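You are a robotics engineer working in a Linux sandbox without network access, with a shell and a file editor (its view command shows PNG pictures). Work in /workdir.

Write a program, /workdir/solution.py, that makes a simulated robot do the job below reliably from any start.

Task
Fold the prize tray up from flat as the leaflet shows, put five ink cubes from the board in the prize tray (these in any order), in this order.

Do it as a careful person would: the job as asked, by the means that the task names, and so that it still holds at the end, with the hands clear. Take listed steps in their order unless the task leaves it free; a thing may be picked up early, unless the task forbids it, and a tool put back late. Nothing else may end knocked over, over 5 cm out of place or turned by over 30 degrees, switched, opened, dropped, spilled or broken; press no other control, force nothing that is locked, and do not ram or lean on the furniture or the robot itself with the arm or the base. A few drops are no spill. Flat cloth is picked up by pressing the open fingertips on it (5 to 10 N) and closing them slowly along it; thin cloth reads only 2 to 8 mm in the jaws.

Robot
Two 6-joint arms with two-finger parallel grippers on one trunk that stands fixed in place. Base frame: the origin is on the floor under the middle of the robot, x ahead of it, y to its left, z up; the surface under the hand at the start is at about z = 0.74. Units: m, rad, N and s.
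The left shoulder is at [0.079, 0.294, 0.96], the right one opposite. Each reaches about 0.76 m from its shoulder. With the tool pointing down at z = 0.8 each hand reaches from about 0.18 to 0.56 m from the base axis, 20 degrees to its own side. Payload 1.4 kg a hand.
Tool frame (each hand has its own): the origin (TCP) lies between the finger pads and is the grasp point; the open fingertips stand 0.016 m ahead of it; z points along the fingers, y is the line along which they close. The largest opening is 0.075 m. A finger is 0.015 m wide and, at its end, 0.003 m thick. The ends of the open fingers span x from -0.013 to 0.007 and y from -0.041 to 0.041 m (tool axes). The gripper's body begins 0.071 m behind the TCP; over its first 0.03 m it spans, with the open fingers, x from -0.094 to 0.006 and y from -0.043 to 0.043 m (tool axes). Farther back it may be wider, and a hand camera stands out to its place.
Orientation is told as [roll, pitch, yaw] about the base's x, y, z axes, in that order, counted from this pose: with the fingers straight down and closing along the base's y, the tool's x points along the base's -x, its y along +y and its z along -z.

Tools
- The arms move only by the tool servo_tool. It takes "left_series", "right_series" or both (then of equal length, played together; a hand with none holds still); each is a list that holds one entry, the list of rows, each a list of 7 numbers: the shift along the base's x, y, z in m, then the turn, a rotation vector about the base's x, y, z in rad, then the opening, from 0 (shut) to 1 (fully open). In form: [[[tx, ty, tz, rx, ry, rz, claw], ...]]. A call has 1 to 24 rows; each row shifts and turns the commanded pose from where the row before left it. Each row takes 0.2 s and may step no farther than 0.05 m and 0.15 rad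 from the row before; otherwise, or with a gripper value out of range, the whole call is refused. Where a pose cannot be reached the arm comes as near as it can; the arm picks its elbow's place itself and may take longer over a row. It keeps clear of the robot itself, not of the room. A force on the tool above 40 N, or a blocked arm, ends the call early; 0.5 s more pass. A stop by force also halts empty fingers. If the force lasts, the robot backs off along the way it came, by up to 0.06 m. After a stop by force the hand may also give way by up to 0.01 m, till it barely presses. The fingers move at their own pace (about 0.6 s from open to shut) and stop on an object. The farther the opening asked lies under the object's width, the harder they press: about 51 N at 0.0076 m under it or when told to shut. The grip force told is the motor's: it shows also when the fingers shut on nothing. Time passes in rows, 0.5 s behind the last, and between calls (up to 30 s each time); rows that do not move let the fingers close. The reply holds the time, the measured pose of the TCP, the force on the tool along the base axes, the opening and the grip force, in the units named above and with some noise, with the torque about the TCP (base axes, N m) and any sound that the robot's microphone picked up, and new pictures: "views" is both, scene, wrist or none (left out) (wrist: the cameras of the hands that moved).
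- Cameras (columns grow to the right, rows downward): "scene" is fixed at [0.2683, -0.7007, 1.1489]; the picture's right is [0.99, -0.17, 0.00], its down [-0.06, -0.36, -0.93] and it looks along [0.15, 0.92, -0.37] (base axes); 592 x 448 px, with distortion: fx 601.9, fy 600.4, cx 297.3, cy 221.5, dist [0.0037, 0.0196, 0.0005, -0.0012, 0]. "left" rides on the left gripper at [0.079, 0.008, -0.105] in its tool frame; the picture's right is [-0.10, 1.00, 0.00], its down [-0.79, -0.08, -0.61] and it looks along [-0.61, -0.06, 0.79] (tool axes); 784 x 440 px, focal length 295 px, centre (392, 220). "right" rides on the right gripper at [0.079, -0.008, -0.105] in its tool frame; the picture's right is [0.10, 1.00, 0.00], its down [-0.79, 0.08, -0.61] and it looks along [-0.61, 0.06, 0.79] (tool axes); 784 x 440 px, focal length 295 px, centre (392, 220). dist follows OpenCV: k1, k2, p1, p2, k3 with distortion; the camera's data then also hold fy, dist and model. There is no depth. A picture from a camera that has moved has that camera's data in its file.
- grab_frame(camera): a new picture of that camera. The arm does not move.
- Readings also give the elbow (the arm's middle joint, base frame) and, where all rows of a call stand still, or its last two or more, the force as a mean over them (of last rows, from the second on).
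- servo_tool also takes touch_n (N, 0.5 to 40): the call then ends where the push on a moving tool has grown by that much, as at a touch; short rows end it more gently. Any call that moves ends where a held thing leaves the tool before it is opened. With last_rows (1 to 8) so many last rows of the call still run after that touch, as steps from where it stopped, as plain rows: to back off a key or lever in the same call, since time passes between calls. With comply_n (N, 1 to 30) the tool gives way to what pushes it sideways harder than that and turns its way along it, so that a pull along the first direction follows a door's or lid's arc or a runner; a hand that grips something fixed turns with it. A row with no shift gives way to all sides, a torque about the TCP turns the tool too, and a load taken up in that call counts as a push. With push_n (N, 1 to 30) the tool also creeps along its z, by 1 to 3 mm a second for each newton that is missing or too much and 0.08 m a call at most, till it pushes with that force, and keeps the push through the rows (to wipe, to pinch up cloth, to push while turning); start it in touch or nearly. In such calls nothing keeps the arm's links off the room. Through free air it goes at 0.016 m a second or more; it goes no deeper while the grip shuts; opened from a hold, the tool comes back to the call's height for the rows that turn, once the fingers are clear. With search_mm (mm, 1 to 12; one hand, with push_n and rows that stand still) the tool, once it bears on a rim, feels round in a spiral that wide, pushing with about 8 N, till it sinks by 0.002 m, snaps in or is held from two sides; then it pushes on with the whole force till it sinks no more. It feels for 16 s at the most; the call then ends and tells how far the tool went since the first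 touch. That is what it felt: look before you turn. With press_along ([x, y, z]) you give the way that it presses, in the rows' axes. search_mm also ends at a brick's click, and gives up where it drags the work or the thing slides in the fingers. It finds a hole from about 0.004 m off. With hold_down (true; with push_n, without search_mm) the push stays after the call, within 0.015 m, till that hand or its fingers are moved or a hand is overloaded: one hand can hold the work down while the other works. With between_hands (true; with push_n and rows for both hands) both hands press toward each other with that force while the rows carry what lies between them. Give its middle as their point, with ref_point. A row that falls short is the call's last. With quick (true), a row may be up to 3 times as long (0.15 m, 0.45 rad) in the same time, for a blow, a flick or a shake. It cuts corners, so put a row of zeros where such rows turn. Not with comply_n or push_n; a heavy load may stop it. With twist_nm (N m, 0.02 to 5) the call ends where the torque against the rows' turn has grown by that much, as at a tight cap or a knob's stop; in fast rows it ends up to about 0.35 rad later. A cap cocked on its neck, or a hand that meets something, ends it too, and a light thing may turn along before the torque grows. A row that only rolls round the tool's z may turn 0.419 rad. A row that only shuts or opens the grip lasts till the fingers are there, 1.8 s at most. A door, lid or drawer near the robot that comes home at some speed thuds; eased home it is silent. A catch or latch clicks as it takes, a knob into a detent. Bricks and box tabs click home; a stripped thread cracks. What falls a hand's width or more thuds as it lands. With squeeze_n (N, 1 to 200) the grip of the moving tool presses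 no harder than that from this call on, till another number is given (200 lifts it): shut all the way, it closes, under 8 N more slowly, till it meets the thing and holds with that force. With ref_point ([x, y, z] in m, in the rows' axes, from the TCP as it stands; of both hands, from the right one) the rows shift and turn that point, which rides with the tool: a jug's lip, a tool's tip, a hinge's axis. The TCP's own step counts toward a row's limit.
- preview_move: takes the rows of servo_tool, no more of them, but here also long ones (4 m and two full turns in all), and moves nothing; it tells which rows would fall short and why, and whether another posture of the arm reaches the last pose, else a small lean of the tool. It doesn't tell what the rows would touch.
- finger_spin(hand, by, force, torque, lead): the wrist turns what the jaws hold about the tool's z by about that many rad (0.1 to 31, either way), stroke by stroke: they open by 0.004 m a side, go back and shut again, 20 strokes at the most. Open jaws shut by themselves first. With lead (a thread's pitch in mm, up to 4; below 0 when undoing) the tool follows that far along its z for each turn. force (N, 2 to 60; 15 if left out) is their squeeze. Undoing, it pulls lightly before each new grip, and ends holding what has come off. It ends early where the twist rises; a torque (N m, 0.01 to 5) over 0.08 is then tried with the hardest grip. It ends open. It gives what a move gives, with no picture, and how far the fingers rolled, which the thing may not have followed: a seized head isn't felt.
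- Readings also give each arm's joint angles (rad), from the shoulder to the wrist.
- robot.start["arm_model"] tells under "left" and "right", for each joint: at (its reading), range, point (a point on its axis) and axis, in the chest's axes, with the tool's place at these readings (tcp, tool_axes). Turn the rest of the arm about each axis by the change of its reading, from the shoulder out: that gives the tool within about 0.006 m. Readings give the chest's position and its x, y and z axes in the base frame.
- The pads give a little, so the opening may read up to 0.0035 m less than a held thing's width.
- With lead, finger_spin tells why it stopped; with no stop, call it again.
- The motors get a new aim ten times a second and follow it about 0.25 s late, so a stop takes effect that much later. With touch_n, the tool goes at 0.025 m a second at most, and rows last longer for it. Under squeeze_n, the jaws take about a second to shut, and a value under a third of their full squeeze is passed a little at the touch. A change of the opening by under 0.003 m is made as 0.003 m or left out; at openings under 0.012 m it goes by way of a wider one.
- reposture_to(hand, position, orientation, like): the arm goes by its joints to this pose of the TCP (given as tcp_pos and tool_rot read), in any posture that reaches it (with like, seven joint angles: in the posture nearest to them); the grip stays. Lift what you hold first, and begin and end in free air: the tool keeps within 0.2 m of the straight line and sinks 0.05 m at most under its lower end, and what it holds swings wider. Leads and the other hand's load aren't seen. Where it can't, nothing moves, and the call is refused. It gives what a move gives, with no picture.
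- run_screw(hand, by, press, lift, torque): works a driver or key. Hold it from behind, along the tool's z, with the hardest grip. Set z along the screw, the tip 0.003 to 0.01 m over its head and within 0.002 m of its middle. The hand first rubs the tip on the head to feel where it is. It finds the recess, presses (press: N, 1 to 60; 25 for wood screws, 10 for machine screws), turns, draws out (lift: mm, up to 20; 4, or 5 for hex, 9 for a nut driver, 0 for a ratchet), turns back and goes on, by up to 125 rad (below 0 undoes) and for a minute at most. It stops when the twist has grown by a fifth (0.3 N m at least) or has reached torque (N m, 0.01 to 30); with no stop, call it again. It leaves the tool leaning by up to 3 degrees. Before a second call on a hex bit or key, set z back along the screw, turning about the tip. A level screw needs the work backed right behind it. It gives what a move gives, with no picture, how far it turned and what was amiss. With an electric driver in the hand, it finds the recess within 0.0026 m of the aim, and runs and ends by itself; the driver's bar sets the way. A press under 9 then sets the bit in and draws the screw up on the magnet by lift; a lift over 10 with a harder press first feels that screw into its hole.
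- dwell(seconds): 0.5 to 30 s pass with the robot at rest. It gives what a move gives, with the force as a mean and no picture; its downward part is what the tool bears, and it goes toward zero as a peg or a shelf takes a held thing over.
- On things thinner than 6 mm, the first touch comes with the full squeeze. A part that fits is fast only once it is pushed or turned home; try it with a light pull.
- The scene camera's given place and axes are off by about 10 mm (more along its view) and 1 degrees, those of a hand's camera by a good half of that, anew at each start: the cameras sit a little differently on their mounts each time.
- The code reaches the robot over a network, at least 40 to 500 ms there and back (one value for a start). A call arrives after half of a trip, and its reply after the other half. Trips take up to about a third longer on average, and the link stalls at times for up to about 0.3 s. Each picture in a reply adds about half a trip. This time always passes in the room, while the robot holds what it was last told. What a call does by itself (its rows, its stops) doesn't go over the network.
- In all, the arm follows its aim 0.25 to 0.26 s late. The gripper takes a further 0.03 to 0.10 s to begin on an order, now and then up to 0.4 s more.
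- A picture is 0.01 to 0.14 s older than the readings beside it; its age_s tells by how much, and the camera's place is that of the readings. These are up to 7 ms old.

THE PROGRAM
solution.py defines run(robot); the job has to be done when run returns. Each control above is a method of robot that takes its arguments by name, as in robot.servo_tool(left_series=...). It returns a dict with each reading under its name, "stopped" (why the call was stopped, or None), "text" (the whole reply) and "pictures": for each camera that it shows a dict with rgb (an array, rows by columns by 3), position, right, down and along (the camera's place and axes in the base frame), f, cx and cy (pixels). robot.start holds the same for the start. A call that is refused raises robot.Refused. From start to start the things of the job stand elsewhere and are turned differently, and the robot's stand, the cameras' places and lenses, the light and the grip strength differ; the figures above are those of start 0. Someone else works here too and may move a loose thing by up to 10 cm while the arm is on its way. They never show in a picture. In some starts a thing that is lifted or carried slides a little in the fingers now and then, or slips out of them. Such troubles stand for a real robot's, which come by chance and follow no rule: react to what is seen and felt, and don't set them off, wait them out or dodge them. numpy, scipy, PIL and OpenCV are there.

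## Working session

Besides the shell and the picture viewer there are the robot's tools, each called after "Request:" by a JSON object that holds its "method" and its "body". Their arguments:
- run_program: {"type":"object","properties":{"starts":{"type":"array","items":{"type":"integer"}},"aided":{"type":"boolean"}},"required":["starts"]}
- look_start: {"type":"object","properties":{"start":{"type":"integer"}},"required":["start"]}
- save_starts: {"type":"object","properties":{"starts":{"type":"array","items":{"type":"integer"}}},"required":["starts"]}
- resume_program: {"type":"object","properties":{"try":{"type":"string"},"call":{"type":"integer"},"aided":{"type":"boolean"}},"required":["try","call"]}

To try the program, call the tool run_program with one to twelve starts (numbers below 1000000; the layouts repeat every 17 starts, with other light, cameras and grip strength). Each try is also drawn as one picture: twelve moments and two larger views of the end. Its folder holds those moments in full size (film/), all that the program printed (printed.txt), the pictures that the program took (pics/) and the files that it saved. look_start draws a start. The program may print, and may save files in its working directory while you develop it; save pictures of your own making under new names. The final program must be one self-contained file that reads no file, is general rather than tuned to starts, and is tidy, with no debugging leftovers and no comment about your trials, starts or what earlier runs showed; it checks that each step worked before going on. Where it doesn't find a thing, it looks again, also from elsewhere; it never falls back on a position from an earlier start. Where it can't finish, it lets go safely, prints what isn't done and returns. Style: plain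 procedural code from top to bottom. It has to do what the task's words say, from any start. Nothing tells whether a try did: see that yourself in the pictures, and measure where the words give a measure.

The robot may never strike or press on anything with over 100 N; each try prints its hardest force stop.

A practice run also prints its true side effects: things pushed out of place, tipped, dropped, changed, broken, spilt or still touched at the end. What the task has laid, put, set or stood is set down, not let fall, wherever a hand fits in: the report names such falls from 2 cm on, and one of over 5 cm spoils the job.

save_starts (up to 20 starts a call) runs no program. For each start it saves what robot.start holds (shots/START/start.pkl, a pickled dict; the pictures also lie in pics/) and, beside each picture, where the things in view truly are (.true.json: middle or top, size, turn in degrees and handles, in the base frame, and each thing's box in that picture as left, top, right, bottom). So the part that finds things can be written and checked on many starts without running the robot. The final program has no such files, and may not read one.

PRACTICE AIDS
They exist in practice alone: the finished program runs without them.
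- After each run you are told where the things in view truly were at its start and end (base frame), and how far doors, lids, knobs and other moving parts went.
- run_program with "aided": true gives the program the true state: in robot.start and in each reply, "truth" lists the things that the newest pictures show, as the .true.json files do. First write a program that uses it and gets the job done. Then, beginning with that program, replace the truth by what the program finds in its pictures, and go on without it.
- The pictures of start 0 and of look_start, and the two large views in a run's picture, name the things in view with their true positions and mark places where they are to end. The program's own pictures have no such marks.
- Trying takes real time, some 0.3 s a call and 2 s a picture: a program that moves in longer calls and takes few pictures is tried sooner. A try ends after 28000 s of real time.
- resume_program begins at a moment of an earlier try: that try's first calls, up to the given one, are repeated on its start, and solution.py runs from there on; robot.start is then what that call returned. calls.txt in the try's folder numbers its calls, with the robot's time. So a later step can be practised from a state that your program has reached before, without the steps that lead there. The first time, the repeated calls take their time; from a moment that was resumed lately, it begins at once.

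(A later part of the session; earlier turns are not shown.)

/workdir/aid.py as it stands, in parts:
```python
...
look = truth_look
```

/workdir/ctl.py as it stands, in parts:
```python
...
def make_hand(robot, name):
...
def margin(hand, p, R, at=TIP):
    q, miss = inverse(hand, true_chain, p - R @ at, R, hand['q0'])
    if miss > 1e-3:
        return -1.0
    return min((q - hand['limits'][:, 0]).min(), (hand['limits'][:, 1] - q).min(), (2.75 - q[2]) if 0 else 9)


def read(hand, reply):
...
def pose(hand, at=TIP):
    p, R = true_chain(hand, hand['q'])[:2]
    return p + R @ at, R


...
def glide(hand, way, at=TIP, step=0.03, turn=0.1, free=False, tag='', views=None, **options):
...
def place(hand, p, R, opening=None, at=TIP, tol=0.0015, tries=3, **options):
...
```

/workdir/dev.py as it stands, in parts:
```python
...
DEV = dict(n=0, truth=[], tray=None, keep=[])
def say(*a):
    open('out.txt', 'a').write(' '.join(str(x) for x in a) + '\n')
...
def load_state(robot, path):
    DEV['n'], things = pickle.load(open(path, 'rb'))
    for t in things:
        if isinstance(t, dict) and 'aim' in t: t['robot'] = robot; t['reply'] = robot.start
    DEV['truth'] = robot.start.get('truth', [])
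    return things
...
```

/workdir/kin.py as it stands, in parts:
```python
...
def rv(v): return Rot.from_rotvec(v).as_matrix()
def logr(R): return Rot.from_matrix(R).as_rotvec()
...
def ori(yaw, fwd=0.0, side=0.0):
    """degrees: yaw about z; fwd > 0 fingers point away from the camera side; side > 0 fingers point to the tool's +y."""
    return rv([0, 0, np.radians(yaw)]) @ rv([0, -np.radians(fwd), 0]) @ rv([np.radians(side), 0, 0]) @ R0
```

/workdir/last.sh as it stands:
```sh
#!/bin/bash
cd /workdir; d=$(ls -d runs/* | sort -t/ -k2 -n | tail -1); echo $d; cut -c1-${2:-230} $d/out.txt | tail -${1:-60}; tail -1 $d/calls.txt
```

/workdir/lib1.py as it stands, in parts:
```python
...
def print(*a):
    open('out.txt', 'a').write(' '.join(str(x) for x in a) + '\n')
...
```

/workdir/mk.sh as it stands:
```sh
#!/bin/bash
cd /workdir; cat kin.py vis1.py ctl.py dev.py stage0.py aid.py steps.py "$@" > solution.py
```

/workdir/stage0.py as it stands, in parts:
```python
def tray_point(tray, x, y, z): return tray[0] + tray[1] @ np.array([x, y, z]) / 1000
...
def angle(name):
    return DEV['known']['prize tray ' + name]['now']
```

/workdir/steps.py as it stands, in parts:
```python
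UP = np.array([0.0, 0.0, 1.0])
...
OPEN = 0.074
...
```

Request:
{"method": "resume_program", "body": {"try": "006_start3", "call": 28, "aided": true}}

```text
start 3: the program ran to its end; ended at 270 s after 130 calls; force stops 4, the hardest at 40 N; side effects: none; picture: runs/026_start3/film.png
truly, at the start (base frame, m): prize tray middle [0.371, 0.154, 0.741], turned 85.0 degrees; ink cube middle [0.402, -0.154, 0.76], turned 73.0 degrees; prize tray inside top [0.367, 0.154, 0.742], turned 85.0 degrees; ink cube middle [0.308, -0.213, 0.76], turned 74.0 degrees; ink cube middle [0.324, -0.137, 0.76], turned 80.0 degrees; ink cube middle [0.238, -0.158, 0.76], turned 82.0 degrees; ink cube middle [0.386, -0.23, 0.76], turned 81.0 degrees; prize tray left back ear middle [0.276, 0.041, 0.741], turned to 0.0 degrees (shut 90.0, open 0.0); board middle [0.316, -0.175, 0.745], turned 78.0 degrees; prize tray left outer wall middle [0.36, 0.036, 0.741], turned to 0.0 degrees (shut 90.0, open 0.0); prize tray left wall top middle [0.358, 0.012, 0.741], turned to 0.0 degrees (shut 90.0, open 0.0); prize tray left inner wall middle [0.356, -0.012, 0.741], turned to 0.0 degrees (shut 90.0, open 0.0); prize tray back wall middle [0.286, 0.162, 0.741], turned to 0.0 degrees (shut 90.0, open 0.0); leaf-stamped t-shirt middle [0.398, -0.406, 0.77], its own corners (two of the hem, then the upper outer ends) [[0.417, -0.358, 0.742], [0.412, -0.423, 0.741], [0.415, -0.49, 0.741], [0.359, -0.344, 0.741]], the middle of its top edge [0.387, -0.459, 0.767], 21% lying open; prize tray left front ear middle [0.443, 0.026, 0.741], turned to 0.0 degrees (shut 90.0, open 0.0); prize tray front wall middle [0.456, 0.146, 0.741], turned to 0.0 degrees (shut 90.0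, open 0.0)
truly, at the end (base frame, m): prize tray middle [0.381, 0.152, 0.741], turned 82.0 degrees; ink cube middle [0.402, -0.154, 0.76], turned 73.0 degrees; prize tray inside top [0.378, 0.153, 0.742], turned 82.0 degrees; ink cube middle [0.308, -0.213, 0.76], turned 74.0 degrees; ink cube middle [0.324, -0.137, 0.76], turned 80.0 degrees; ink cube middle [0.238, -0.158, 0.76], turned 82.0 degrees; ink cube middle [0.386, -0.23, 0.76], turned 81.0 degrees; prize tray front wall middle [0.466, 0.141, 0.741], turned to 0.0 degrees (shut 90.0, open 0.0); prize tray left front ear middle [0.448, 0.021, 0.741], turned to 0.2 degrees (shut 90.0, open 0.0); prize tray right front ear middle [0.481, 0.261, 0.741], turned to 0.2 degrees (shut 90.0, open 0.0); prize tray left outer wall middle [0.366, 0.036, 0.741], turned to 0.9 degrees (shut 90.0, open 0.0); prize tray right outer wall middle [0.397, 0.269, 0.741], turned to 0.9 degrees (shut 90.0, open 0.0); prize tray left wall top middle [0.362, 0.011, 0.742], turned to -0.0 degrees (shut 90.0, open 0.0); prize tray back wall middle [0.297, 0.164, 0.741], turned to 0.2 degrees (shut 90.0, open 0.0); prize tray right wall top middle [0.401, 0.293, 0.742], turned to -0.1 degrees (shut 90.0, open 0.0); prize tray left inner wall middle [0.359, -0.012, 0.742], turned to -0.1 degrees (shut 90.0, open 0.0)
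truly, parts that move: prize tray left back ear turns from 90 (shut) to 0 (open) degrees: 0 at the start, 0 to 0.4 on the way, 0.3 at the end; prize tray left outer wall turns from 90 (shut) to 0 (open) degrees: 0 at the start, 0 to 0.9 on the way, 0.9 at the end; prize tray left wall top turns from 90 (shut) to 0 (open) degrees: 0 at the start, 0 to 0 on the way, -0 at the end; prize tray left inner wall turns from 90 (shut) to 0 (open) degrees: 0 at the start, -0.1 to 0 on the way, -0.1 at the end; prize tray back wall turns from 90 (shut) to 0 (open) degrees: 0 at the start, 0 to 12.7 on the way, 0.2 at the end; prize tray left front ear turns from 90 (shut) to 0 (open) degrees: 0 at the start, 0 to 0.3 on the way, 0.2 at the end; prize tray front wall turns from 90 (shut) to 0 (open) degrees: 0 at the start, -0.5 to 13.7 on the way, 0 at the end; prize tray right back ear turns from 90 (shut) to 0 (open) degrees: 0 at the start, 0 to 0.5 on the way, 0.4 at the end
```

```bash
cd /workdir && ./last.sh
```

```text
runs/026_start3
35  l at -78.1,3.0,17.4 e -5.4,3.0,0.3 r1.1 F -0.4,-0.3,0.1 w69.3 stopped in row 2 (left hand): the force on the tool passed its limit at 40 N (the readings are from after the stop); the commanded pose is now the measured one | [3
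s-1 pr20 sq16/16 p0 | F25 r-0.7 w73.5 g0 o118.4 a0.0 
s1 pr20 sq16/16 p0 | F20 r-1.6 w74.1 g0 o112.0 a-0.0 | F17 r-1.6 w68.4 g15 o108.1 a0.0 | F17 r5.4 w51.3 g0 o92.1 a0.5 
45  l at -75.2,2.7,17.5 e -2.4,2.7,0.4 r1.0 F -0.9,-0.8,-0.3 w67.2 stopped in row 2 (left hand): the force on the tool passed its limit at 40 N (the readings are from after the stop); the commanded pose is now the measured one | [
s-1 pr20 sq16/16 p0 | F22 r-0.8 w74.4 g0 o116.6 a0.8 
s1 pr20 sq16/16 p0 | F20 r-1.6 w74.1 g0 o111.8 a0.4 | F18 r-1.4 w69.0 g15 o107.7 a0.8 | F18 r5.9 w55.8 g0 o95.6 a0.1 
56  l at -77.7,4.4,17.7 e -5.0,4.4,0.6 r0.8 F -0.0,0.1,1.0 w69.6 stopped in row 2 (left hand): the force on the tool passed its limit at 40 N (the readings are from after the stop); the commanded pose is now the measured one | [38
s-1 pr20 sq16/8 p0 | F24 r-0.8 w74.4 g0 o118.2 a0.9 
s1 pr20 sq16/8 p0 | F21 r-1.7 w73.2 g0 o110.8 a0.1 | F19 r-1.6 w69.3 g15 o107.5 a0.1 | F18 r-1.3 w66.3 g13 o107.0 a1.0 | F19 r7.0 w62.7 g8 o105.4 a13.5 OK
68  l at -78.3,3.5,17.5 e -5.6,3.5,0.4 r1.3 F 0.3,0.2,-0.2 w69.3 stopped in row 2 (left hand): the force on the tool passed its limit at 40 N (the readings are from after the stop); the commanded pose is now the measured one | [38
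s-1 pr20 sq16/8 p0 | F23 r-0.9 w74.1 g0 o118.3 a1.2 
s1 pr20 sq16/8 p0 | F19 r-2.1 w74.1 g0 o109.5 a0.1 | F17 r-1.3 w69.6 g15 o106.5 a0.4 | F17 r-1.3 w67.5 g10 o105.8 a0.8 | F18 r6.8 w66.9 g7 o104.9 a13.7 OK
s-1 pr14 sq12/6 p0 | F19 r-1.1 w73.8 g0 o116.2 a1.2 | F14 r-1.3 w63.9 g9 o107.6 a1.1 | F13 r-1.3 w63.9 g9 o107.6 a1.1 | F15 r6.7 w63.3 g6 o107.1 a12.7 OK
s1 pr14 sq12/6 p0 | F15 r-2.2 w73.2 g0 o110.1 a0.1 | F12 r-1.5 w67.2 g11 o107.7 a0.1 | F12 r-1.3 w64.2 g5 o106.7 a0.6 | F14 r5.6 w50.7 g0 o94.7 a0.2 
s-1 pr14 sq12/6 p0 | F18 r-1.2 w74.4 g0 o114.4 a0.2 | F16 r-1.1 w66.6 g14 o107.8 a0.5 | F15 r-0.9 w63.9 g8 o107.0 a0.8 | F14 r7.0 w53.1 g0 o98.0 a0.0 
s1 pr14 sq12/6 p0 | F13 r-1.6 w73.5 g0 o111.9 a0.2 | F13 r-1.2 w64.5 g13 o107.0 a1.4 | F10 r-1.0 w61.2 g4 o106.0 a1.6 | F12 r6.3 w53.4 g0 o98.8 a0.0 
s-1 pr20 sq16/8 p5 | F26 r-0.5 w73.8 g0 o118.4 a0.1 | F22 r-1.1 w63.6 g10 o107.2 a0.0 | F23 r-1.1 w62.7 g11 o106.9 a0.0 | F21 r6.6 w54.0 g0 o99.0 a0.0 
s1 pr20 sq16/8 p5 | F19 r-1.6 w74.1 g0 o113.2 a0.1 | F17 r-1.5 w67.8 g14 o108.5 a0.1 | F18 r-1.4 w65.7 g10 o108.2 a0.8 | F19 r6.3 w64.8 g6 o106.8 a12.8 OK
s-1 pr20 sq16/8 p5 | F26 r-0.7 w74.1 g0 o117.1 a0.2 | F21 r-0.8 w66.3 g14 o107.7 a0.4 | F22 r-0.8 w66.3 g11 o107.5 a0.5 | F18 r6.3 w51.3 g0 o94.2 a0.3 
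s1 pr20 sq16/8 p5 | F20 r-1.7 w73.5 g0 o112.0 a0.1 | F18 r-1.5 w68.7 g13 o107.7 a0.1 | F18 r-1.2 w66.9 g11 o107.9 a0.6 | F16 r5.9 w54.9 g0 o96.7 a0.1 
s-1 pr20 sq16/8 p-5 | F25 r-0.6 w74.4 g0 o117.2 a0.3 | F21 r-0.6 w64.2 g15 o106.9 a0.3 | F21 r-0.2 w61.5 g13 o106.9 a0.9 | F20 r7.0 w53.1 g0 o100.4 a0.8 
s1 pr20 sq16/8 p-5 | F20 r-1.6 w74.4 g0 o114.1 a0.1 | F17 r-1.6 w67.5 g12 o108.9 a0.3 | F17 r-1.4 w65.1 g11 o108.6 a0.6 | F18 r6.0 w62.7 g0 o106.1 a0.0 
s-1 pr20 sq16/8 p-5 | F24 r-0.6 w74.1 g0 o117.8 a0.7 | F22 r-0.9 w64.2 g3 o108.1 a0.7 | F20 r-0.7 w62.1 g13 o107.5 a1.1 | F19 r7.2 w58.8 g10 o107.0 a12.0 OK
s1 pr20 sq16/8 p-5 | F21 r-1.8 w73.8 g0 o110.3 a0.1 | F18 r-1.4 w69.3 g13 o108.2 a0.5 | F18 r-1.2 w67.5 g12 o108.0 a0.9 | F17 r6.2 w66.9 g8 o107.1 a13.0 OK
158 270.2 s servo_tool
```

```bash
cd /workdir && cat > e7.py <<'EOF'
def trial(L, tray, side, press, squeeze, press2, fx, turn, roll0=-1.5, pitch=0, top=7):
    look(L, tray, None)
    name = 'back wall' if side < 0 else 'front wall'
    out, along = side * tray['T'][:, 0], tray['T'][:, 1]
    along = along * np.sign(along[1])
    axis = np.cross(out, UP)
    upright = ori(np.degrees(np.arctan2(-along[1], -along[0])), pitch)
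    sg = -np.sign(upright[:, 1] @ out)
    pin = lambda w: np.array([0, sg * w / 2, 0.016])
    O = lambda s: rv(axis * np.radians(s)) @ upright
    roll = lambda: np.degrees(logr(pose(L)[1] @ upright.T) @ axis)
    outer = lambda: 1000 * (pose(L, pin(-L['width']))[0] - tray['c']) @ out
    state = lambda: ' | F%.0f,%.0f r%.1f w%.1f g%.0f o%.1f a%.1f' % (L['force'] @ out, L['force'][2], roll(), L['width'] * 1000, L['reply']['left_grip_force'], outer(), angle(name))
    spot = tray['c'] + out * (0.1073 - 0.069) + UP * 0.002
    place(L, spot + UP * 0.006, O(roll0), OPEN, pin(OPEN), tries=2)
    glide(L, [(spot,), (None, None, None, -press * UP - fx * out)], pin(OPEN), step=0.005)
    s = 's%d pr%d/%d sq%d fx%d t%.2f o%.0f' % (side, press, press2, squeeze, fx, turn, outer())
    L['opening'] = 0.052
    if glide(L, [(spot - O(roll0) @ pin(0.068),), (), (None, None, None, -press2 * UP - fx * out), ()], np.zeros(3), squeeze_n=squeeze):
        s += state()
        w = L['width']
        if glide(L, [(pose(L, pin(w))[0] * [1, 1, 0] + [0, 0, spot[2]], O(top), 0.052)], pin(w), turn=turn):
            s += state()
    say(s, 'OK' if angle(name) > 5 else '')
    glide(L, [(None, None, None, 0 * UP), (pose(L)[0] + UP * 0.012, O(0), OPEN), ()], squeeze_n=200)
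def exp(robot):
    L, R, tray = load_state(robot, '/workdir/runs/006_start3/cal.pkl'); DEV['tray'] = tray
    glide(L, [(tray_point(tray, 0, 0, 60), tray[1] @ ori(-90))], free=True, views='both')
    tray = look(L, {}); L['lenient'] = True
    for args in ((7, 8, 20, 0, 0.14), (7, 8, 20, 4, 0.14), (7, 8, 20, 4, 0.03), (10, 12, 23, 3, 0.14), (4, 5, 18, 2, 0.14)):
        for side in (-1, 1, -1, 1):
            trial(L, tray, side, *args)
EOF
./mk.sh e7.py
```

```text
(no output)
```

Request:
{"method": "resume_program", "body": {"try": "006_start3", "call": 28, "aided": true}}

```text
start 3: the program ran to its end; ended at 278 s after 118 calls; force stops 0; side effects: none; picture: runs/027_start3/film.png
truly, at the start (base frame, m): prize tray middle [0.371, 0.154, 0.741], turned 85.0 degrees; ink cube middle [0.402, -0.154, 0.76], turned 73.0 degrees; prize tray inside top [0.367, 0.154, 0.742], turned 85.0 degrees; ink cube middle [0.308, -0.213, 0.76], turned 74.0 degrees; ink cube middle [0.324, -0.137, 0.76], turned 80.0 degrees; ink cube middle [0.238, -0.158, 0.76], turned 82.0 degrees; ink cube middle [0.386, -0.23, 0.76], turned 81.0 degrees; prize tray left back ear middle [0.276, 0.041, 0.741], turned to 0.0 degrees (shut 90.0, open 0.0); board middle [0.316, -0.175, 0.745], turned 78.0 degrees; prize tray left outer wall middle [0.36, 0.036, 0.741], turned to 0.0 degrees (shut 90.0, open 0.0); prize tray left wall top middle [0.358, 0.012, 0.741], turned to 0.0 degrees (shut 90.0, open 0.0); prize tray left inner wall middle [0.356, -0.012, 0.741], turned to 0.0 degrees (shut 90.0, open 0.0); prize tray back wall middle [0.286, 0.162, 0.741], turned to 0.0 degrees (shut 90.0, open 0.0); leaf-stamped t-shirt middle [0.398, -0.406, 0.77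], its own corners (two of the hem, then the upper outer ends) [[0.417, -0.358, 0.742], [0.412, -0.423, 0.741], [0.415, -0.49, 0.741], [0.359, -0.344, 0.741]], the middle of its top edge [0.387, -0.459, 0.767], 21% lying open; prize tray left front ear middle [0.443, 0.026, 0.741], turned to 0.0 degrees (shut 90.0, open 0.0); prize tray front wall middle [0.456, 0.146, 0.741], turned to 0.0 degrees (shut 90.0, open 0.0)
truly, at the end (base frame, m): prize tray middle [0.393, 0.152, 0.741], turned 84.0 degrees; ink cube middle [0.402, -0.154, 0.76], turned 73.0 degrees; prize tray inside top [0.389, 0.153, 0.742], turned 84.0 degrees; ink cube middle [0.308, -0.213, 0.76], turned 74.0 degrees; ink cube middle [0.324, -0.137, 0.76], turned 80.0 degrees; ink cube middle [0.238, -0.158, 0.76], turned 82.0 degrees; ink cube middle [0.386, -0.23, 0.76], turned 81.0 degrees; prize tray front wall middle [0.478, 0.143, 0.741], turned to 0.6 degrees (shut 90.0, open 0.0); prize tray left front ear middle [0.464, 0.023, 0.741], turned to 0.2 degrees (shut 90.0, open 0.0); prize tray left outer wall middle [0.381, 0.035, 0.741], turned to 0.0 degrees (shut 90.0, open 0.0); prize tray right front ear middle [0.489, 0.264, 0.741], turned to 0.3 degrees (shut 90.0, open 0.0); prize tray right outer wall middle [0.405, 0.27, 0.741], turned to 0.2 degrees (shut 90.0, open 0.0); prize tray back wall middle [0.308, 0.161, 0.741], turned to 0.5 degrees (shut 90.0, open 0.0); prize tray left wall top middle [0.378, 0.011, 0.741], turned to -0.0 degrees (shut 90.0, open 0.0); prize tray right wall top middle [0.408, 0.294, 0.741], turned to -0.0 degrees (shut 90.0, open 0.0); prize tray left inner wall middle [0.376, -0.013, 0.741], turned to -0.0 degrees (shut 90.0, open 0.0)
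truly, parts that move: prize tray left back ear turns from 90 (shut) to 0 (open) degrees: 0 at the start, 0 to 0.2 on the way, 0.2 at the end; prize tray left outer wall turns from 90 (shut) to 0 (open) degrees: 0 at the start, 0 to 0.2 on the way, 0 at the end; prize tray left wall top turns from 90 (shut) to 0 (open) degrees: 0 at the start, 0 to 0 on the way, -0 at the end; prize tray left inner wall turns from 90 (shut) to 0 (open) degrees: 0 at the start, 0 to 0 on the way, -0 at the end; prize tray back wall turns from 90 (shut) to 0 (open) degrees: 0 at the start, 0 to 13.3 on the way, 0.5 at the end; prize tray left front ear turns from 90 (shut) to 0 (open) degrees: 0 at the start, 0 to 0.2 on the way, 0.2 at the end; prize tray front wall turns from 90 (shut) to 0 (open) degrees: 0 at the start, 0 to 14 on the way, 0.6 at the end; prize tray right back ear turns from 90 (shut) to 0 (open) degrees: 0 at the start, 0 to 0.3 on the way, 0.3 at the end
```

```bash
cd /workdir && ./last.sh 60 150
```

```text
runs/027_start3
s-1 pr7/20 sq8 fx0 t0.14 o113 | F4,20 r-0.8 w66.0 g5 o107.2 a0.1 | F2,18 r7.0 w53.1 g0 o96.3 a0.9 
s1 pr7/20 sq8 fx0 t0.14 o115 | F5,18 r-1.3 w63.9 g6 o107.2 a0.0 | F4,18 r5.7 w52.8 g0 o96.6 a1.2 
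s-1 pr7/20 sq8 fx0 t0.14 o115 | F3,20 r-0.9 w64.2 g7 o107.9 a0.7 | F0,19 r6.7 w53.1 g0 o98.6 a0.1 
s1 pr7/20 sq8 fx0 t0.14 o111 | F5,19 r-1.6 w66.0 g7 o106.8 a1.0 | F0,19 r6.0 w51.6 g0 o95.2 a0.1 
s-1 pr7/20 sq8 fx4 t0.14 o114 | F4,15 r-1.3 w59.4 g12 o100.5 a0.8 | F4,15 r7.1 w58.8 g9 o99.5 a12.5 OK
s1 pr7/20 sq8 fx4 t0.14 o111 | F6,20 r-1.9 w70.2 g6 o104.6 a0.6 | F3,20 r5.9 w52.5 g0 o89.5 a0.1 
s-1 pr7/20 sq8 fx4 t0.14 o115 | F3,16 r-1.4 w61.2 g6 o102.9 a0.1 | F4,15 r6.1 w51.3 g0 o93.0 a0.3 
s1 pr7/20 sq8 fx4 t0.14 o112 | F8,19 r-2.1 w66.6 g5 o103.7 a0.1 | F4,18 r5.8 w51.9 g0 o91.9 a0.1 
s-1 pr7/20 sq8 fx4 t0.03 o115 | F5,19 r-1.3 w62.1 g8 o104.4 a0.6 | F1,18 r6.5 w51.0 g0 o93.9 a0.1 
s1 pr7/20 sq8 fx4 t0.03 o112 | F5,20 r-2.0 w66.6 g6 o103.8 a0.4 | F3,20 r6.0 w51.0 g0 o90.3 a0.1 
s-1 pr7/20 sq8 fx4 t0.03 o111 | F5,18 r-1.0 w60.0 g11 o98.8 a1.2 | F5,19 r7.6 w59.4 g8 o97.8 a13.3 OK
s1 pr7/20 sq8 fx4 t0.03 o111 | F3,19 r-2.0 w69.3 g11 o104.9 a0.2 | F1,20 r5.8 w52.8 g0 o89.8 a0.1 
s-1 pr10/23 sq12 fx3 t0.14 o113 | F4,21 r-0.8 w65.7 g12 o106.5 a0.1 | F2,21 r6.6 w53.4 g0 o94.7 a0.6 
s1 pr10/23 sq12 fx3 t0.14 o111 | F7,21 r-1.5 w65.7 g9 o103.7 a1.3 | F5,22 r6.8 w64.8 g14 o102.2 a14.0 OK
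s-1 pr10/23 sq12 fx3 t0.14 o116 | F6,22 r-0.4 w63.6 g8 o106.7 a0.7 | F3,21 r6.8 w52.8 g0 o96.5 a0.8 
s1 pr10/23 sq12 fx3 t0.14 o112 | F2,22 r-1.7 w66.0 g12 o103.7 a0.7 | F0,22 r6.3 w52.8 g0 o92.3 a0.1 
s-1 pr4/18 sq5 fx2 t0.14 o114 | F3,18 r-1.2 w65.7 g4 o106.3 a1.0 | F-1,17 r6.0 w51.0 g0 o92.8 a0.1 
s1 pr4/18 sq5 fx2 t0.14 o110 | F3,17 r-1.9 w61.2 g7 o102.7 a0.5 | F5,16 r6.0 w51.9 g0 o94.4 a0.0 
s-1 pr4/18 sq5 fx2 t0.14 o115 | F3,18 r-1.1 w62.4 g4 o104.5 a0.3 | F-0,14 r6.4 w51.9 g0 o95.5 a0.5 
s1 pr4/18 sq5 fx2 t0.14 o111 | F-0,16 r-1.4 w68.4 g4 o105.1 a0.5 | F0,17 r6.0 w50.7 g0 o89.3 a0.6 
146 278.3 s servo_tool
```

```bash
cd /workdir && cut -c1-150 runs/021_start3/out.txt | head -70; python3 -c "import mujoco" 
```

```text
side -1 sq 14 pr 20 bias 0: F24 w67 a0 w67 a8 w47 a0 w26 a0 w35 a0 | [368, 154, 741] 85.0 t0 
side 1 sq 14 pr 20 bias 0: F19 w69 a0 w69 a8 w56 a0 w33 a0 w42 a0 | [372, 153, 741] 85.0 t0 
side -1 sq 20 pr 22 bias 0: F25 w65 a0 w64 a8 w38 a0 w48 a0 | [369, 153, 741] 85.0 t0 
side 1 sq 20 pr 22 bias 0: F21 w68 a1 w61 a9 w37 a0 w46 a0 | [370, 153, 741] 85.0 t0 
side -1 sq 20 pr 22 bias 3: F27 w55 a0 w52 a9 w23 a0 w33 a0 | [367, 154, 741] 85.0 t0 
side 1 sq 20 pr 22 bias 3: F22 w58 a0 w44 a10 w14 a0 w23 a0 | [367, 153, 741] 85.0 t0 
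side -1 sq 10 pr 22 bias 3: F28 w59 a0 w42 a0 w17 a0 w27 a0 | [364, 154, 741] 85.0 t0 
side 1 sq 10 pr 22 bias 3: F22 w52 a0 w49 a9 w9 a0 w19 a0 | [366, 152, 741] 85.0 t0 
side -1 sq 30 pr 22 bias 2: F26 w53 a1 w37 a11 w46 a0 | [370, 151, 741] 85.0 t0 
side 1 sq 30 pr 22 bias 2: F22 w54 a1 w8 a0 w17 a0 | [359, 151, 741] 85.0 t0 lfe:1 low:1 rfe:1 
side -1 sq 14 pr 14 bias 2: F20 w63 a0 w44 a0 w20 a0 w29 a0 | [353, 151, 741] 84.0 t0 lfe:? rfe:? 
side 1 sq 14 pr 14 bias 2: F13 w59 a0 w38 a0 w47 a0 | [348, 151, 741] 84.0 t0 lfe:1 rfe:1 
```

```bash
cd /workdir && cat > e7.py <<'EOF'
def trial(L, tray, lean, N, press=5, pitch=0, skew=0, side=-1, y=20):
    look(L, tray, None)
    name = 'back wall' if side < 0 else 'front wall'
    out, along = side * tray['T'][:, 0], tray['T'][:, 1]
    along = along * np.sign(along[1])
    axis = np.cross(out, UP)
    O = rv(axis * np.radians(-lean)) @ ori(np.degrees(np.arctan2(-along[1], -along[0])) + skew, pitch)
    w = 0.06
    at = np.array([0.006 * np.sign(pitch), np.sign(O[:, 1] @ out) * w / 2, 0.016])
    P = lambda d, z: tray['c'] + out * d / 1000 + along * y / 1000 + UP * z / 1000
    state = lambda: ' | F%.0f,%.0f o%.1f z%.1f a%.1f' % (L['force'] @ out, L['force'][2], 1000 * (pose(L, at)[0] - tray['c']) @ out, 1000 * (pose(L, at)[0][2] - 0.74), angle(name))
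    place(L, P(112, 8), O, w, at, tries=2)
    glide(L, [(P(112, 0.5),), (None, None, None, -press * UP), (P(107.3, 0.5), None, None, -press * UP - (N + press) * out), ()], at, step=0.004)
    s = 'lean%d N%d pr%d p%d k%d' % (lean, N, press, pitch, skew) + state()
    for z in (4, 9):
        glide(L, [(P(107.3, z), None, None, -N * out + 0.5 * UP)], at, step=0.004)
        s += state()
        if angle(name) < 2 and pose(L, at)[0][2] > 0.7435: break
    say(s, 'OK' if angle(name) > 5 else '')
    glide(L, [(P(111, 12), None, None, 0 * UP), (P(113, 12),)], at)
def exp(robot):
    L, R, tray = load_state(robot, '/workdir/runs/006_start3/cal.pkl'); DEV['tray'] = tray
    W = lambda x, y, z: tray_point(tray, x, y, z); c, T = tray
    glide(L, [(W(-85, 60, 60), T @ ori(-90, 0, -10))], free=True, views='both')
    place(R, W(40, -10, 70), T @ ori(88, 25), 0.0, tries=1)
    place(R, W(40, -10, 12), T @ ori(88, 25), 0.0)
    glide(R, [(W(40, -10, 5),), (None, None, None, [0, 0, -22])], step=0.005, tag='hold', views='both')
    tray = look(L, {}); L['lenient'] = True
    for N in (5, 10):
        for lean in (2, 5, 10, 18, 28):
            trial(L, tray, lean, N)
    for lean, pitch, skew in ((5, 8, 0), (5, -8, 0), (5, 0, 20), (5, 0, -20)):
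        trial(L, tray, lean, 8, 5, pitch, skew)
EOF
./mk.sh e7.py
```

```text
(no output)
```

Request:
{"method": "resume_program", "body": {"try": "006_start3", "call": 28, "aided": true}}

```text
start 3: the program ran to its end; ended at 60 s after 2 calls; force stops 0; side effects: none; picture: runs/028_start3/film.png
truly, at the start (base frame, m): prize tray middle [0.371, 0.154, 0.741], turned 85.0 degrees; ink cube middle [0.402, -0.154, 0.76], turned 73.0 degrees; prize tray inside top [0.367, 0.154, 0.742], turned 85.0 degrees; ink cube middle [0.308, -0.213, 0.76], turned 74.0 degrees; ink cube middle [0.324, -0.137, 0.76], turned 80.0 degrees; ink cube middle [0.238, -0.158, 0.76], turned 82.0 degrees; ink cube middle [0.386, -0.23, 0.76], turned 81.0 degrees; prize tray left back ear middle [0.276, 0.041, 0.741], turned to 0.0 degrees (shut 90.0, open 0.0); board middle [0.316, -0.175, 0.745], turned 78.0 degrees; prize tray left outer wall middle [0.36, 0.036, 0.741], turned to 0.0 degrees (shut 90.0, open 0.0); prize tray left wall top middle [0.358, 0.012, 0.741], turned to 0.0 degrees (shut 90.0, open 0.0); prize tray left inner wall middle [0.356, -0.012, 0.741], turned to 0.0 degrees (shut 90.0, open 0.0); prize tray back wall middle [0.286, 0.162, 0.741], turned to 0.0 degrees (shut 90.0, open 0.0); leaf-stamped t-shirt middle [0.398, -0.406, 0.77], its own corners (two of the hem, then the upper outer ends) [[0.417, -0.358, 0.742], [0.412, -0.423, 0.741], [0.415, -0.49, 0.741], [0.359, -0.344, 0.741]], the middle of its top edge [0.387, -0.459, 0.767], 21% lying open; prize tray left front ear middle [0.443, 0.026, 0.741], turned to 0.0 degrees (shut 90.0, open 0.0); prize tray front wall middle [0.456, 0.146, 0.741], turned to 0.0 degrees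 (shut 90.0, open 0.0)
truly, at the end (base frame, m): prize tray middle [0.371, 0.154, 0.741], turned 85.0 degrees; prize tray inside top [0.367, 0.154, 0.742], turned 85.0 degrees; ink cube middle [0.308, -0.213, 0.76], turned 74.0 degrees; ink cube middle [0.324, -0.137, 0.76], turned 80.0 degrees; ink cube middle [0.238, -0.158, 0.76], turned 82.0 degrees; prize tray back wall middle [0.286, 0.162, 0.741], turned to 0.0 degrees (shut 90.0, open 0.0); prize tray right back ear middle [0.298, 0.282, 0.741], turned to 0.0 degrees (shut 90.0, open 0.0); prize tray left outer wall middle [0.36, 0.036, 0.741], turned to 0.0 degrees (shut 90.0, open 0.0); prize tray left wall top middle [0.358, 0.012, 0.741], turned to 0.0 degrees (shut 90.0, open 0.0); prize tray left inner wall middle [0.356, -0.012, 0.741], turned to 0.0 degrees (shut 90.0, open 0.0); prize tray right outer wall middle [0.382, 0.271, 0.741], turned to 0.0 degrees (shut 90.0, open 0.0); prize tray left front ear middle [0.443, 0.026, 0.741], turned to 0.0 degrees (shut 90.0, open 0.0); prize tray right wall top middle [0.384, 0.296, 0.741], turned to 0.0 degrees (shut 90.0, open 0.0); prize tray left back ear middle [0.276, 0.041, 0.741], turned to 0.0 degrees (shut 90.0, open 0.0); prize tray right inner wall middle [0.386, 0.319, 0.741], turned to 0.0 degrees (shut 90.0, open 0.0); prize tray front wall middle [0.456, 0.146, 0.741], turned to 0.0 degrees (shut 90.0, open 0.0)
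truly, parts that move: prize tray left back ear turns from 90 (shut) to 0 (open) degrees: 0 at the start, 0 to 0 on the way, 0 at the end; prize tray left outer wall turns from 90 (shut) to 0 (open) degrees: 0 at the start, 0 to 0 on the way, 0 at the end; prize tray left wall top turns from 90 (shut) to 0 (open) degrees: 0 at the start, 0 to 0 on the way, 0 at the end; prize tray left inner wall turns from 90 (shut) to 0 (open) degrees: 0 at the start, 0 to 0 on the way, 0 at the end; prize tray back wall turns from 90 (shut) to 0 (open) degrees: 0 at the start, 0 to 0 on the way, 0 at the end; prize tray left front ear turns from 90 (shut) to 0 (open) degrees: 0 at the start, 0 to 0 on the way, 0 at the end; prize tray front wall turns from 90 (shut) to 0 (open) degrees: 0 at the start, 0 to 0 on the way, 0 at the end; prize tray right back ear turns from 90 (shut) to 0 (open) degrees: 0 at the start, 0 to 0 on the way, 0 at the end
```

```bash
cd /workdir && ./last.sh 60 170
```

```text
runs/028_start3
30  r at 20.2,-122.6,102.1 e -19.8,-112.6,32.1 r24.3 F -6.9,-6.3,-0.2 w0.0  right hand out of reach, approached as far as the arm can: row 12 (row 12: the arm would meet 
ABORT fault [349, 495, 298, 291]
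30 59.6 s servo_tool
```

```bash
cd /workdir && sed -i 's/y=20)/y=65)/; s/W(-85, 60, 60)/W(-60, 150, 80)/; s/W(40, -10/W(30, -50/g; s/ori(88, 25)/ori(88, 30)/g; s/    tray = look(L, {}); L/    glide(L, [(W(-85, 70, 40), T @ ori(-90, 0, -5))], free=True)\n    tray = look(L, {}); L/' e7.py && ./mk.sh e7.py
```

```text
(no output)
```

Request:
{"method": "resume_program", "body": {"try": "006_start3", "call": 28, "aided": true}}

```text
start 3: the program ran to its end; ended at 175 s after 79 calls; force stops 1, the hardest at 40 N; side effects: prize tray is still touched; picture: runs/029_start3/film.png
truly, at the start (base frame, m): prize tray middle [0.371, 0.154, 0.741], turned 85.0 degrees; ink cube middle [0.402, -0.154, 0.76], turned 73.0 degrees; prize tray inside top [0.367, 0.154, 0.742], turned 85.0 degrees; ink cube middle [0.308, -0.213, 0.76], turned 74.0 degrees; ink cube middle [0.324, -0.137, 0.76], turned 80.0 degrees; ink cube middle [0.238, -0.158, 0.76], turned 82.0 degrees; ink cube middle [0.386, -0.23, 0.76], turned 81.0 degrees; prize tray left back ear middle [0.276, 0.041, 0.741], turned to 0.0 degrees (shut 90.0, open 0.0); board middle [0.316, -0.175, 0.745], turned 78.0 degrees; prize tray left outer wall middle [0.36, 0.036, 0.741], turned to 0.0 degrees (shut 90.0, open 0.0); prize tray left wall top middle [0.358, 0.012, 0.741], turned to 0.0 degrees (shut 90.0, open 0.0); prize tray left inner wall middle [0.356, -0.012, 0.741], turned to 0.0 degrees (shut 90.0, open 0.0); prize tray back wall middle [0.286, 0.162, 0.741], turned to 0.0 degrees (shut 90.0, open 0.0); leaf-stamped t-shirt middle [0.398, -0.406, 0.77], its own corners (two of the hem, then the upper outer ends) [[0.417, -0.358, 0.742], [0.412, -0.423, 0.741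], [0.415, -0.49, 0.741], [0.359, -0.344, 0.741]], the middle of its top edge [0.387, -0.459, 0.767], 21% lying open; prize tray left front ear middle [0.443, 0.026, 0.741], turned to 0.0 degrees (shut 90.0, open 0.0); prize tray front wall middle [0.456, 0.146, 0.741], turned to 0.0 degrees (shut 90.0, open 0.0)
truly, at the end (base frame, m): prize tray middle [0.393, 0.164, 0.741], turned 72.0 degrees; prize tray inside top [0.39, 0.166, 0.742], turned 72.0 degrees; ink cube middle [0.308, -0.213, 0.76], turned 74.0 degrees; ink cube middle [0.324, -0.137, 0.76], turned 80.0 degrees; ink cube middle [0.238, -0.158, 0.76], turned 82.0 degrees; prize tray back wall middle [0.312, 0.191, 0.741], turned to -0.0 degrees (shut 90.0, open 0.0); prize tray left outer wall middle [0.357, 0.052, 0.741], turned to 0.1 degrees (shut 90.0, open 0.0); prize tray right back ear middle [0.351, 0.306, 0.741], turned to 0.6 degrees (shut 90.0, open 0.0); prize tray front wall middle [0.475, 0.138, 0.741], turned to 0.2 degrees (shut 90.0, open 0.0); prize tray left front ear middle [0.436, 0.023, 0.741], turned to 0.1 degrees (shut 90.0, open 0.0); prize tray left wall top middle [0.349, 0.029, 0.741], turned to -0.0 degrees (shut 90.0, open 0.0); prize tray right outer wall middle [0.43, 0.277, 0.741], turned to 0.0 degrees (shut 90.0, open 0.0); prize tray left inner wall middle [0.342, 0.006, 0.741], turned to -0.0 degrees (shut 90.0, open 0.0); prize tray right wall top middle [0.438, 0.3, 0.741], turned to -0.0 degrees (shut 90.0, open 0.0); prize tray left back ear middle [0.276, 0.075, 0.741], turned to 0.1 degrees (shut 90.0, open 0.0); prize tray right inner wall middle [0.445, 0.322, 0.741], turned to -0.0 degrees (shut 90.0, open 0.0)
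truly, parts that move: prize tray left back ear turns from 90 (shut) to 0 (open) degrees: 0 at the start, 0 to 0.1 on the way, 0.1 at the end; prize tray left outer wall turns from 90 (shut) to 0 (open) degrees: 0 at the start, 0 to 0.1 on the way, 0.1 at the end; prize tray left wall top turns from 90 (shut) to 0 (open) degrees: 0 at the start, 0 to 0 on the way, -0 at the end; prize tray left inner wall turns from 90 (shut) to 0 (open) degrees: 0 at the start, 0 to 0 on the way, -0 at the end; prize tray back wall turns from 90 (shut) to 0 (open) degrees: 0 at the start, 0 to 0.1 on the way, -0 at the end; prize tray left front ear turns from 90 (shut) to 0 (open) degrees: 0 at the start, 0 to 0.1 on the way, 0.1 at the end; prize tray front wall turns from 90 (shut) to 0 (open) degrees: 0 at the start, 0 to 0.2 on the way, 0.2 at the end; prize tray right back ear turns from 90 (shut) to 0 (open) degrees: 0 at the start, 0 to 0.7 on the way, 0.6 at the end
```

```bash
cd /workdir && ./last.sh 60 170
```

```text
runs/029_start3
34 hold r at 27.6,-52.5,-0.1 e -2.4,-2.5,-5.1 r0.4 F -1.0,-1.7,26.4 w0.0  | [371, 154, 741] 85.0 t0 
lean2 N5 pr5 p0 k0 | F1,-0 o62.7 z5.8 a-0.0 | F-1,-1 o69.1 z14.6 a-0.0 
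lean5 N5 pr5 p0 k0 | F1,1 o61.3 z9.3 a-0.0 | F-2,-0 o71.2 z13.8 a-0.0 
lean10 N5 pr5 p0 k0 | F2,0 o66.7 z8.1 a-0.0 | F-3,-1 o70.1 z14.7 a-0.0 
lean18 N5 pr5 p0 k0 | F3,0 o64.9 z15.9 a-0.0 | F-1,-2 o71.5 z19.3 a-0.0 
lean28 N5 pr5 p0 k0 | F-1,1 o67.2 z18.6 a-0.0 | F-2,-2 o70.9 z21.5 a-0.0 
64  l at -55.9,60.6,8.6 e 51.4,-4.4,8.1 r9.1 F -2.9,-0.4,-1.2 w59.7  left hand out of reach, approached as far as the arm can: row 10 (row 10: the arm would meet the othe
65  l at -55.8,60.6,8.7 e 51.5,-4.4,4.7 r0.0 F -2.5,-0.4,-2.2 w59.7  left hand out of reach, approached as far as the arm can: row 1 (row 1: the arm would meet the other 
lean2 N10 pr5 p0 k0 | F3,-1 o55.9 z8.6 a-0.0 | F2,-2 o55.8 z8.7 a-0.0 
69  l at -57.2,62.1,11.1 e 50.1,-2.9,10.6 r8.8 F -6.0,0.4,-1.4 w59.7  left hand out of reach, approached as far as the arm can: row 9 (row 9: the arm would meet the other
lean5 N10 pr5 p0 k0 | F6,-1 o57.2 z11.1 a-0.0 | F-10,-12 o46.8 z21.0 a-0.0 
lean10 N10 pr5 p0 k0 | F6,-2 o51.5 z18.4 a0.1 | F-3,-7 o54.3 z22.1 a0.1 
lean18 N10 pr5 p0 k0 | F4,-0 o54.0 z21.1 a0.1 | F1,-3 o56.1 z27.4 a0.1 
84  l at -116.4,65.3,1.6 e -9.1,0.3,1.1 r0.5 F -0.5,-0.2,2.3 w59.7 stopped in row 3 (left hand): the force on the tool passed its limit at 40 N (the readings are from aft
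lean28 N10 pr5 p0 k0 | F0,2 o116.4 z1.6 a0.1 | F3,-1 o59.5 z27.0 a0.1 
lean5 N8 pr5 p8 k0 | F4,-1 o55.2 z12.7 a0.1 | F-1,-3 o57.0 z19.7 a0.1 
94  l at -113.6,65.3,2.8 e -6.2,0.3,2.3 r0.7 F -0.2,0.7,2.2 w59.7  left hand out of reach, approached as far as the arm can: row 2 (row 2: the arm would meet the other ar
95  l at -113.7,65.2,2.8 e -6.4,0.2,-1.2 r0.0 F 0.6,0.5,1.7 w59.7  left hand out of reach, approached as far as the arm can: row 1 (row 1: the arm would meet the other ar
lean5 N8 pr5 p-8 k0 | F0,2 o113.6 z2.8 a0.1 | F-1,2 o113.7 z2.8 a0.1 | F2,-2 o69.2 z20.1 a0.1 
lean5 N8 pr5 p0 k20 | F-0,-1 o42.7 z15.5 a0.1 | F-2,-3 o52.4 z21.6 a0.1 
lean5 N8 pr5 p0 k-20 | F0,-1 o46.3 z17.7 a-0.0 | F-4,-2 o53.5 z24.8 a-0.0 
107 175.2 s servo_tool
```

```bash
cd /workdir
cat > t_roll.py <<'EOF'
import pickle, types
exec(open('kin.py').read()); exec(open('vis1.py').read()); exec(open('ctl.py').read())
st = pickle.load(open('shots/3/start.pkl', 'rb'))
L = make_hand(types.SimpleNamespace(start=st), 'left')
UP = np.array([0, 0, 1.])
for y in (0.0, 0.12, 0.25, 0.35):
    for x in (0.27, 0.33, 0.39, 0.45, 0.51, 0.56):
        s = 'x%.2f y%.2f ' % (x, y)
        for psi in (0, 45, 90, 135, 180, -135, -90, -45):
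            out = np.array([np.cos(np.radians(psi)), np.sin(np.radians(psi)), 0]); axis = np.cross(out, UP); b = []
            for yaw in (psi - 90, psi + 90):
                up = ori(yaw); side = -np.sign(up[:, 1] @ out); best = -1
                for r in range(0, 70, 5):
                    if margin(L, np.array([x, y, 0.742]), rv(axis * np.radians(r)) @ up, np.array([0, side * 0.033, 0.016])) < 0.06: break
                    best = r
                b.append(best)
            s += ' %4d:%2d/%2d' % (psi, *b)
        print(s)
EOF
python3 t_roll.py
```

```text
x0.27 y0.00     0:65/-1   45:55/-1   90:35/-1  135:30/30  180:-1/40 -135:-1/65  -90:-1/65  -45:60/55
x0.33 y0.00     0:65/-1   45:55/-1   90:30/-1  135:25/25  180:-1/30 -135:-1/65  -90:-1/65  -45:60/60
x0.39 y0.00     0:65/-1   45:55/-1   90:20/-1  135:20/20  180:-1/20 -135:-1/45  -90:-1/65  -45:65/65
x0.45 y0.00     0:-1/-1   45:-1/-1   90:10/-1  135:10/15  180:-1/10 -135:-1/ 5  -90:-1/-1  -45:65/65
x0.51 y0.00     0:-1/-1   45:-1/-1   90:-1/-1  135: 0/ 5  180:-1/-1 -135:-1/-1  -90:-1/-1  -45:-1/-1
x0.56 y0.00     0:-1/-1   45:-1/-1   90:-1/-1  135:-1/-1  180:-1/-1 -135:-1/-1  -90:-1/-1  -45:-1/-1
x0.27 y0.12     0:65/-1   45:65/-1   90:50/-1  135:45/45  180:-1/50 -135:-1/65  -90:-1/65  -45:45/45
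x0.33 y0.12     0:65/ 0   45:65/-1   90:45/-1  135:35/40  180:-1/40 -135:-1/60  -90:-1/65  -45:55/60
x0.39 y0.12     0:65/60   45:65/-1   90:40/-1  135:30/30  180:-1/30 -135:-1/50  -90:-1/65  -45:60/65
x0.45 y0.12     0:65/65   45:65/-1   90:30/-1  135:20/25  180:25/20 -135:-1/35  -90:-1/65  -45:65/65
x0.51 y0.12     0:65/65   45:-1/-1   90:10/-1  135:10/15  180:15/10 -135:-1/10  -90:-1/-1  -45:65/65
x0.56 y0.12     0:-1/-1   45:-1/-1   90:-1/-1  135: 0/10  180:10/ 0 -135:-1/-1  -90:-1/-1  -45:-1/-1
x0.27 y0.25     0:35/25   45:65/-1   90:65/-1  135:55/-1  180:55/55 -135:-1/65  -90:-1/65  -45:20/65
x0.33 y0.25     0:50/40   45:65/-1   90:65/-1  135:45/-1  180:45/45 -135:-1/55  -90:-1/65  -45: 0/65
x0.39 y0.25     0:55/55   45:65/-1   90:60/-1  135:40/-1  180:35/35 -135:-1/45  -90:-1/65  -45:-1/65
x0.45 y0.25     0:60/60   45:65/-1   90:55/-1  135:30/-1  180:30/25 -135:-1/35  -90:-1/65  -45:-1/65
x0.51 y0.25     0:65/65   45:65/-1   90:40/-1  135:20/-1  180:20/20 -135:-1/20  -90:-1/60  -45:-1/65
x0.56 y0.25     0:-1/65   45:-1/-1   90:-1/-1  135: 5/-1  180:10/10 -135:-1/ 5  -90:-1/-1  -45:-1/-1
x0.27 y0.35     0:25/35   45:65/20   90:65/-1  135:65/-1  180:55/55 -135:-1/55  -90:-1/65  -45:-1/65
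x0.33 y0.35     0:40/50   45:65/ 5   90:65/-1  135:55/-1  180:45/45 -135:-1/45  -90:-1/65  -45:-1/65
x0.39 y0.35     0:55/55   45:65/-1   90:65/-1  135:45/-1  180:35/35 -135:-1/40  -90:-1/60  -45:-1/65
x0.45 y0.35     0:60/60   45:65/-1   90:65/-1  135:35/-1  180:25/30 -135:-1/30  -90:-1/55  -45:-1/65
x0.51 y0.35     0:65/65   45:65/-1   90:60/-1  135:20/-1  180:20/20 -135:-1/20  -90:-1/40  -45:-1/65
x0.56 y0.35     0:65/-1   45:-1/-1   90:-1/-1  135: 5/-1  180:10/10 -135:-1/ 5  -90:-1/-1  -45:-1/-1
```

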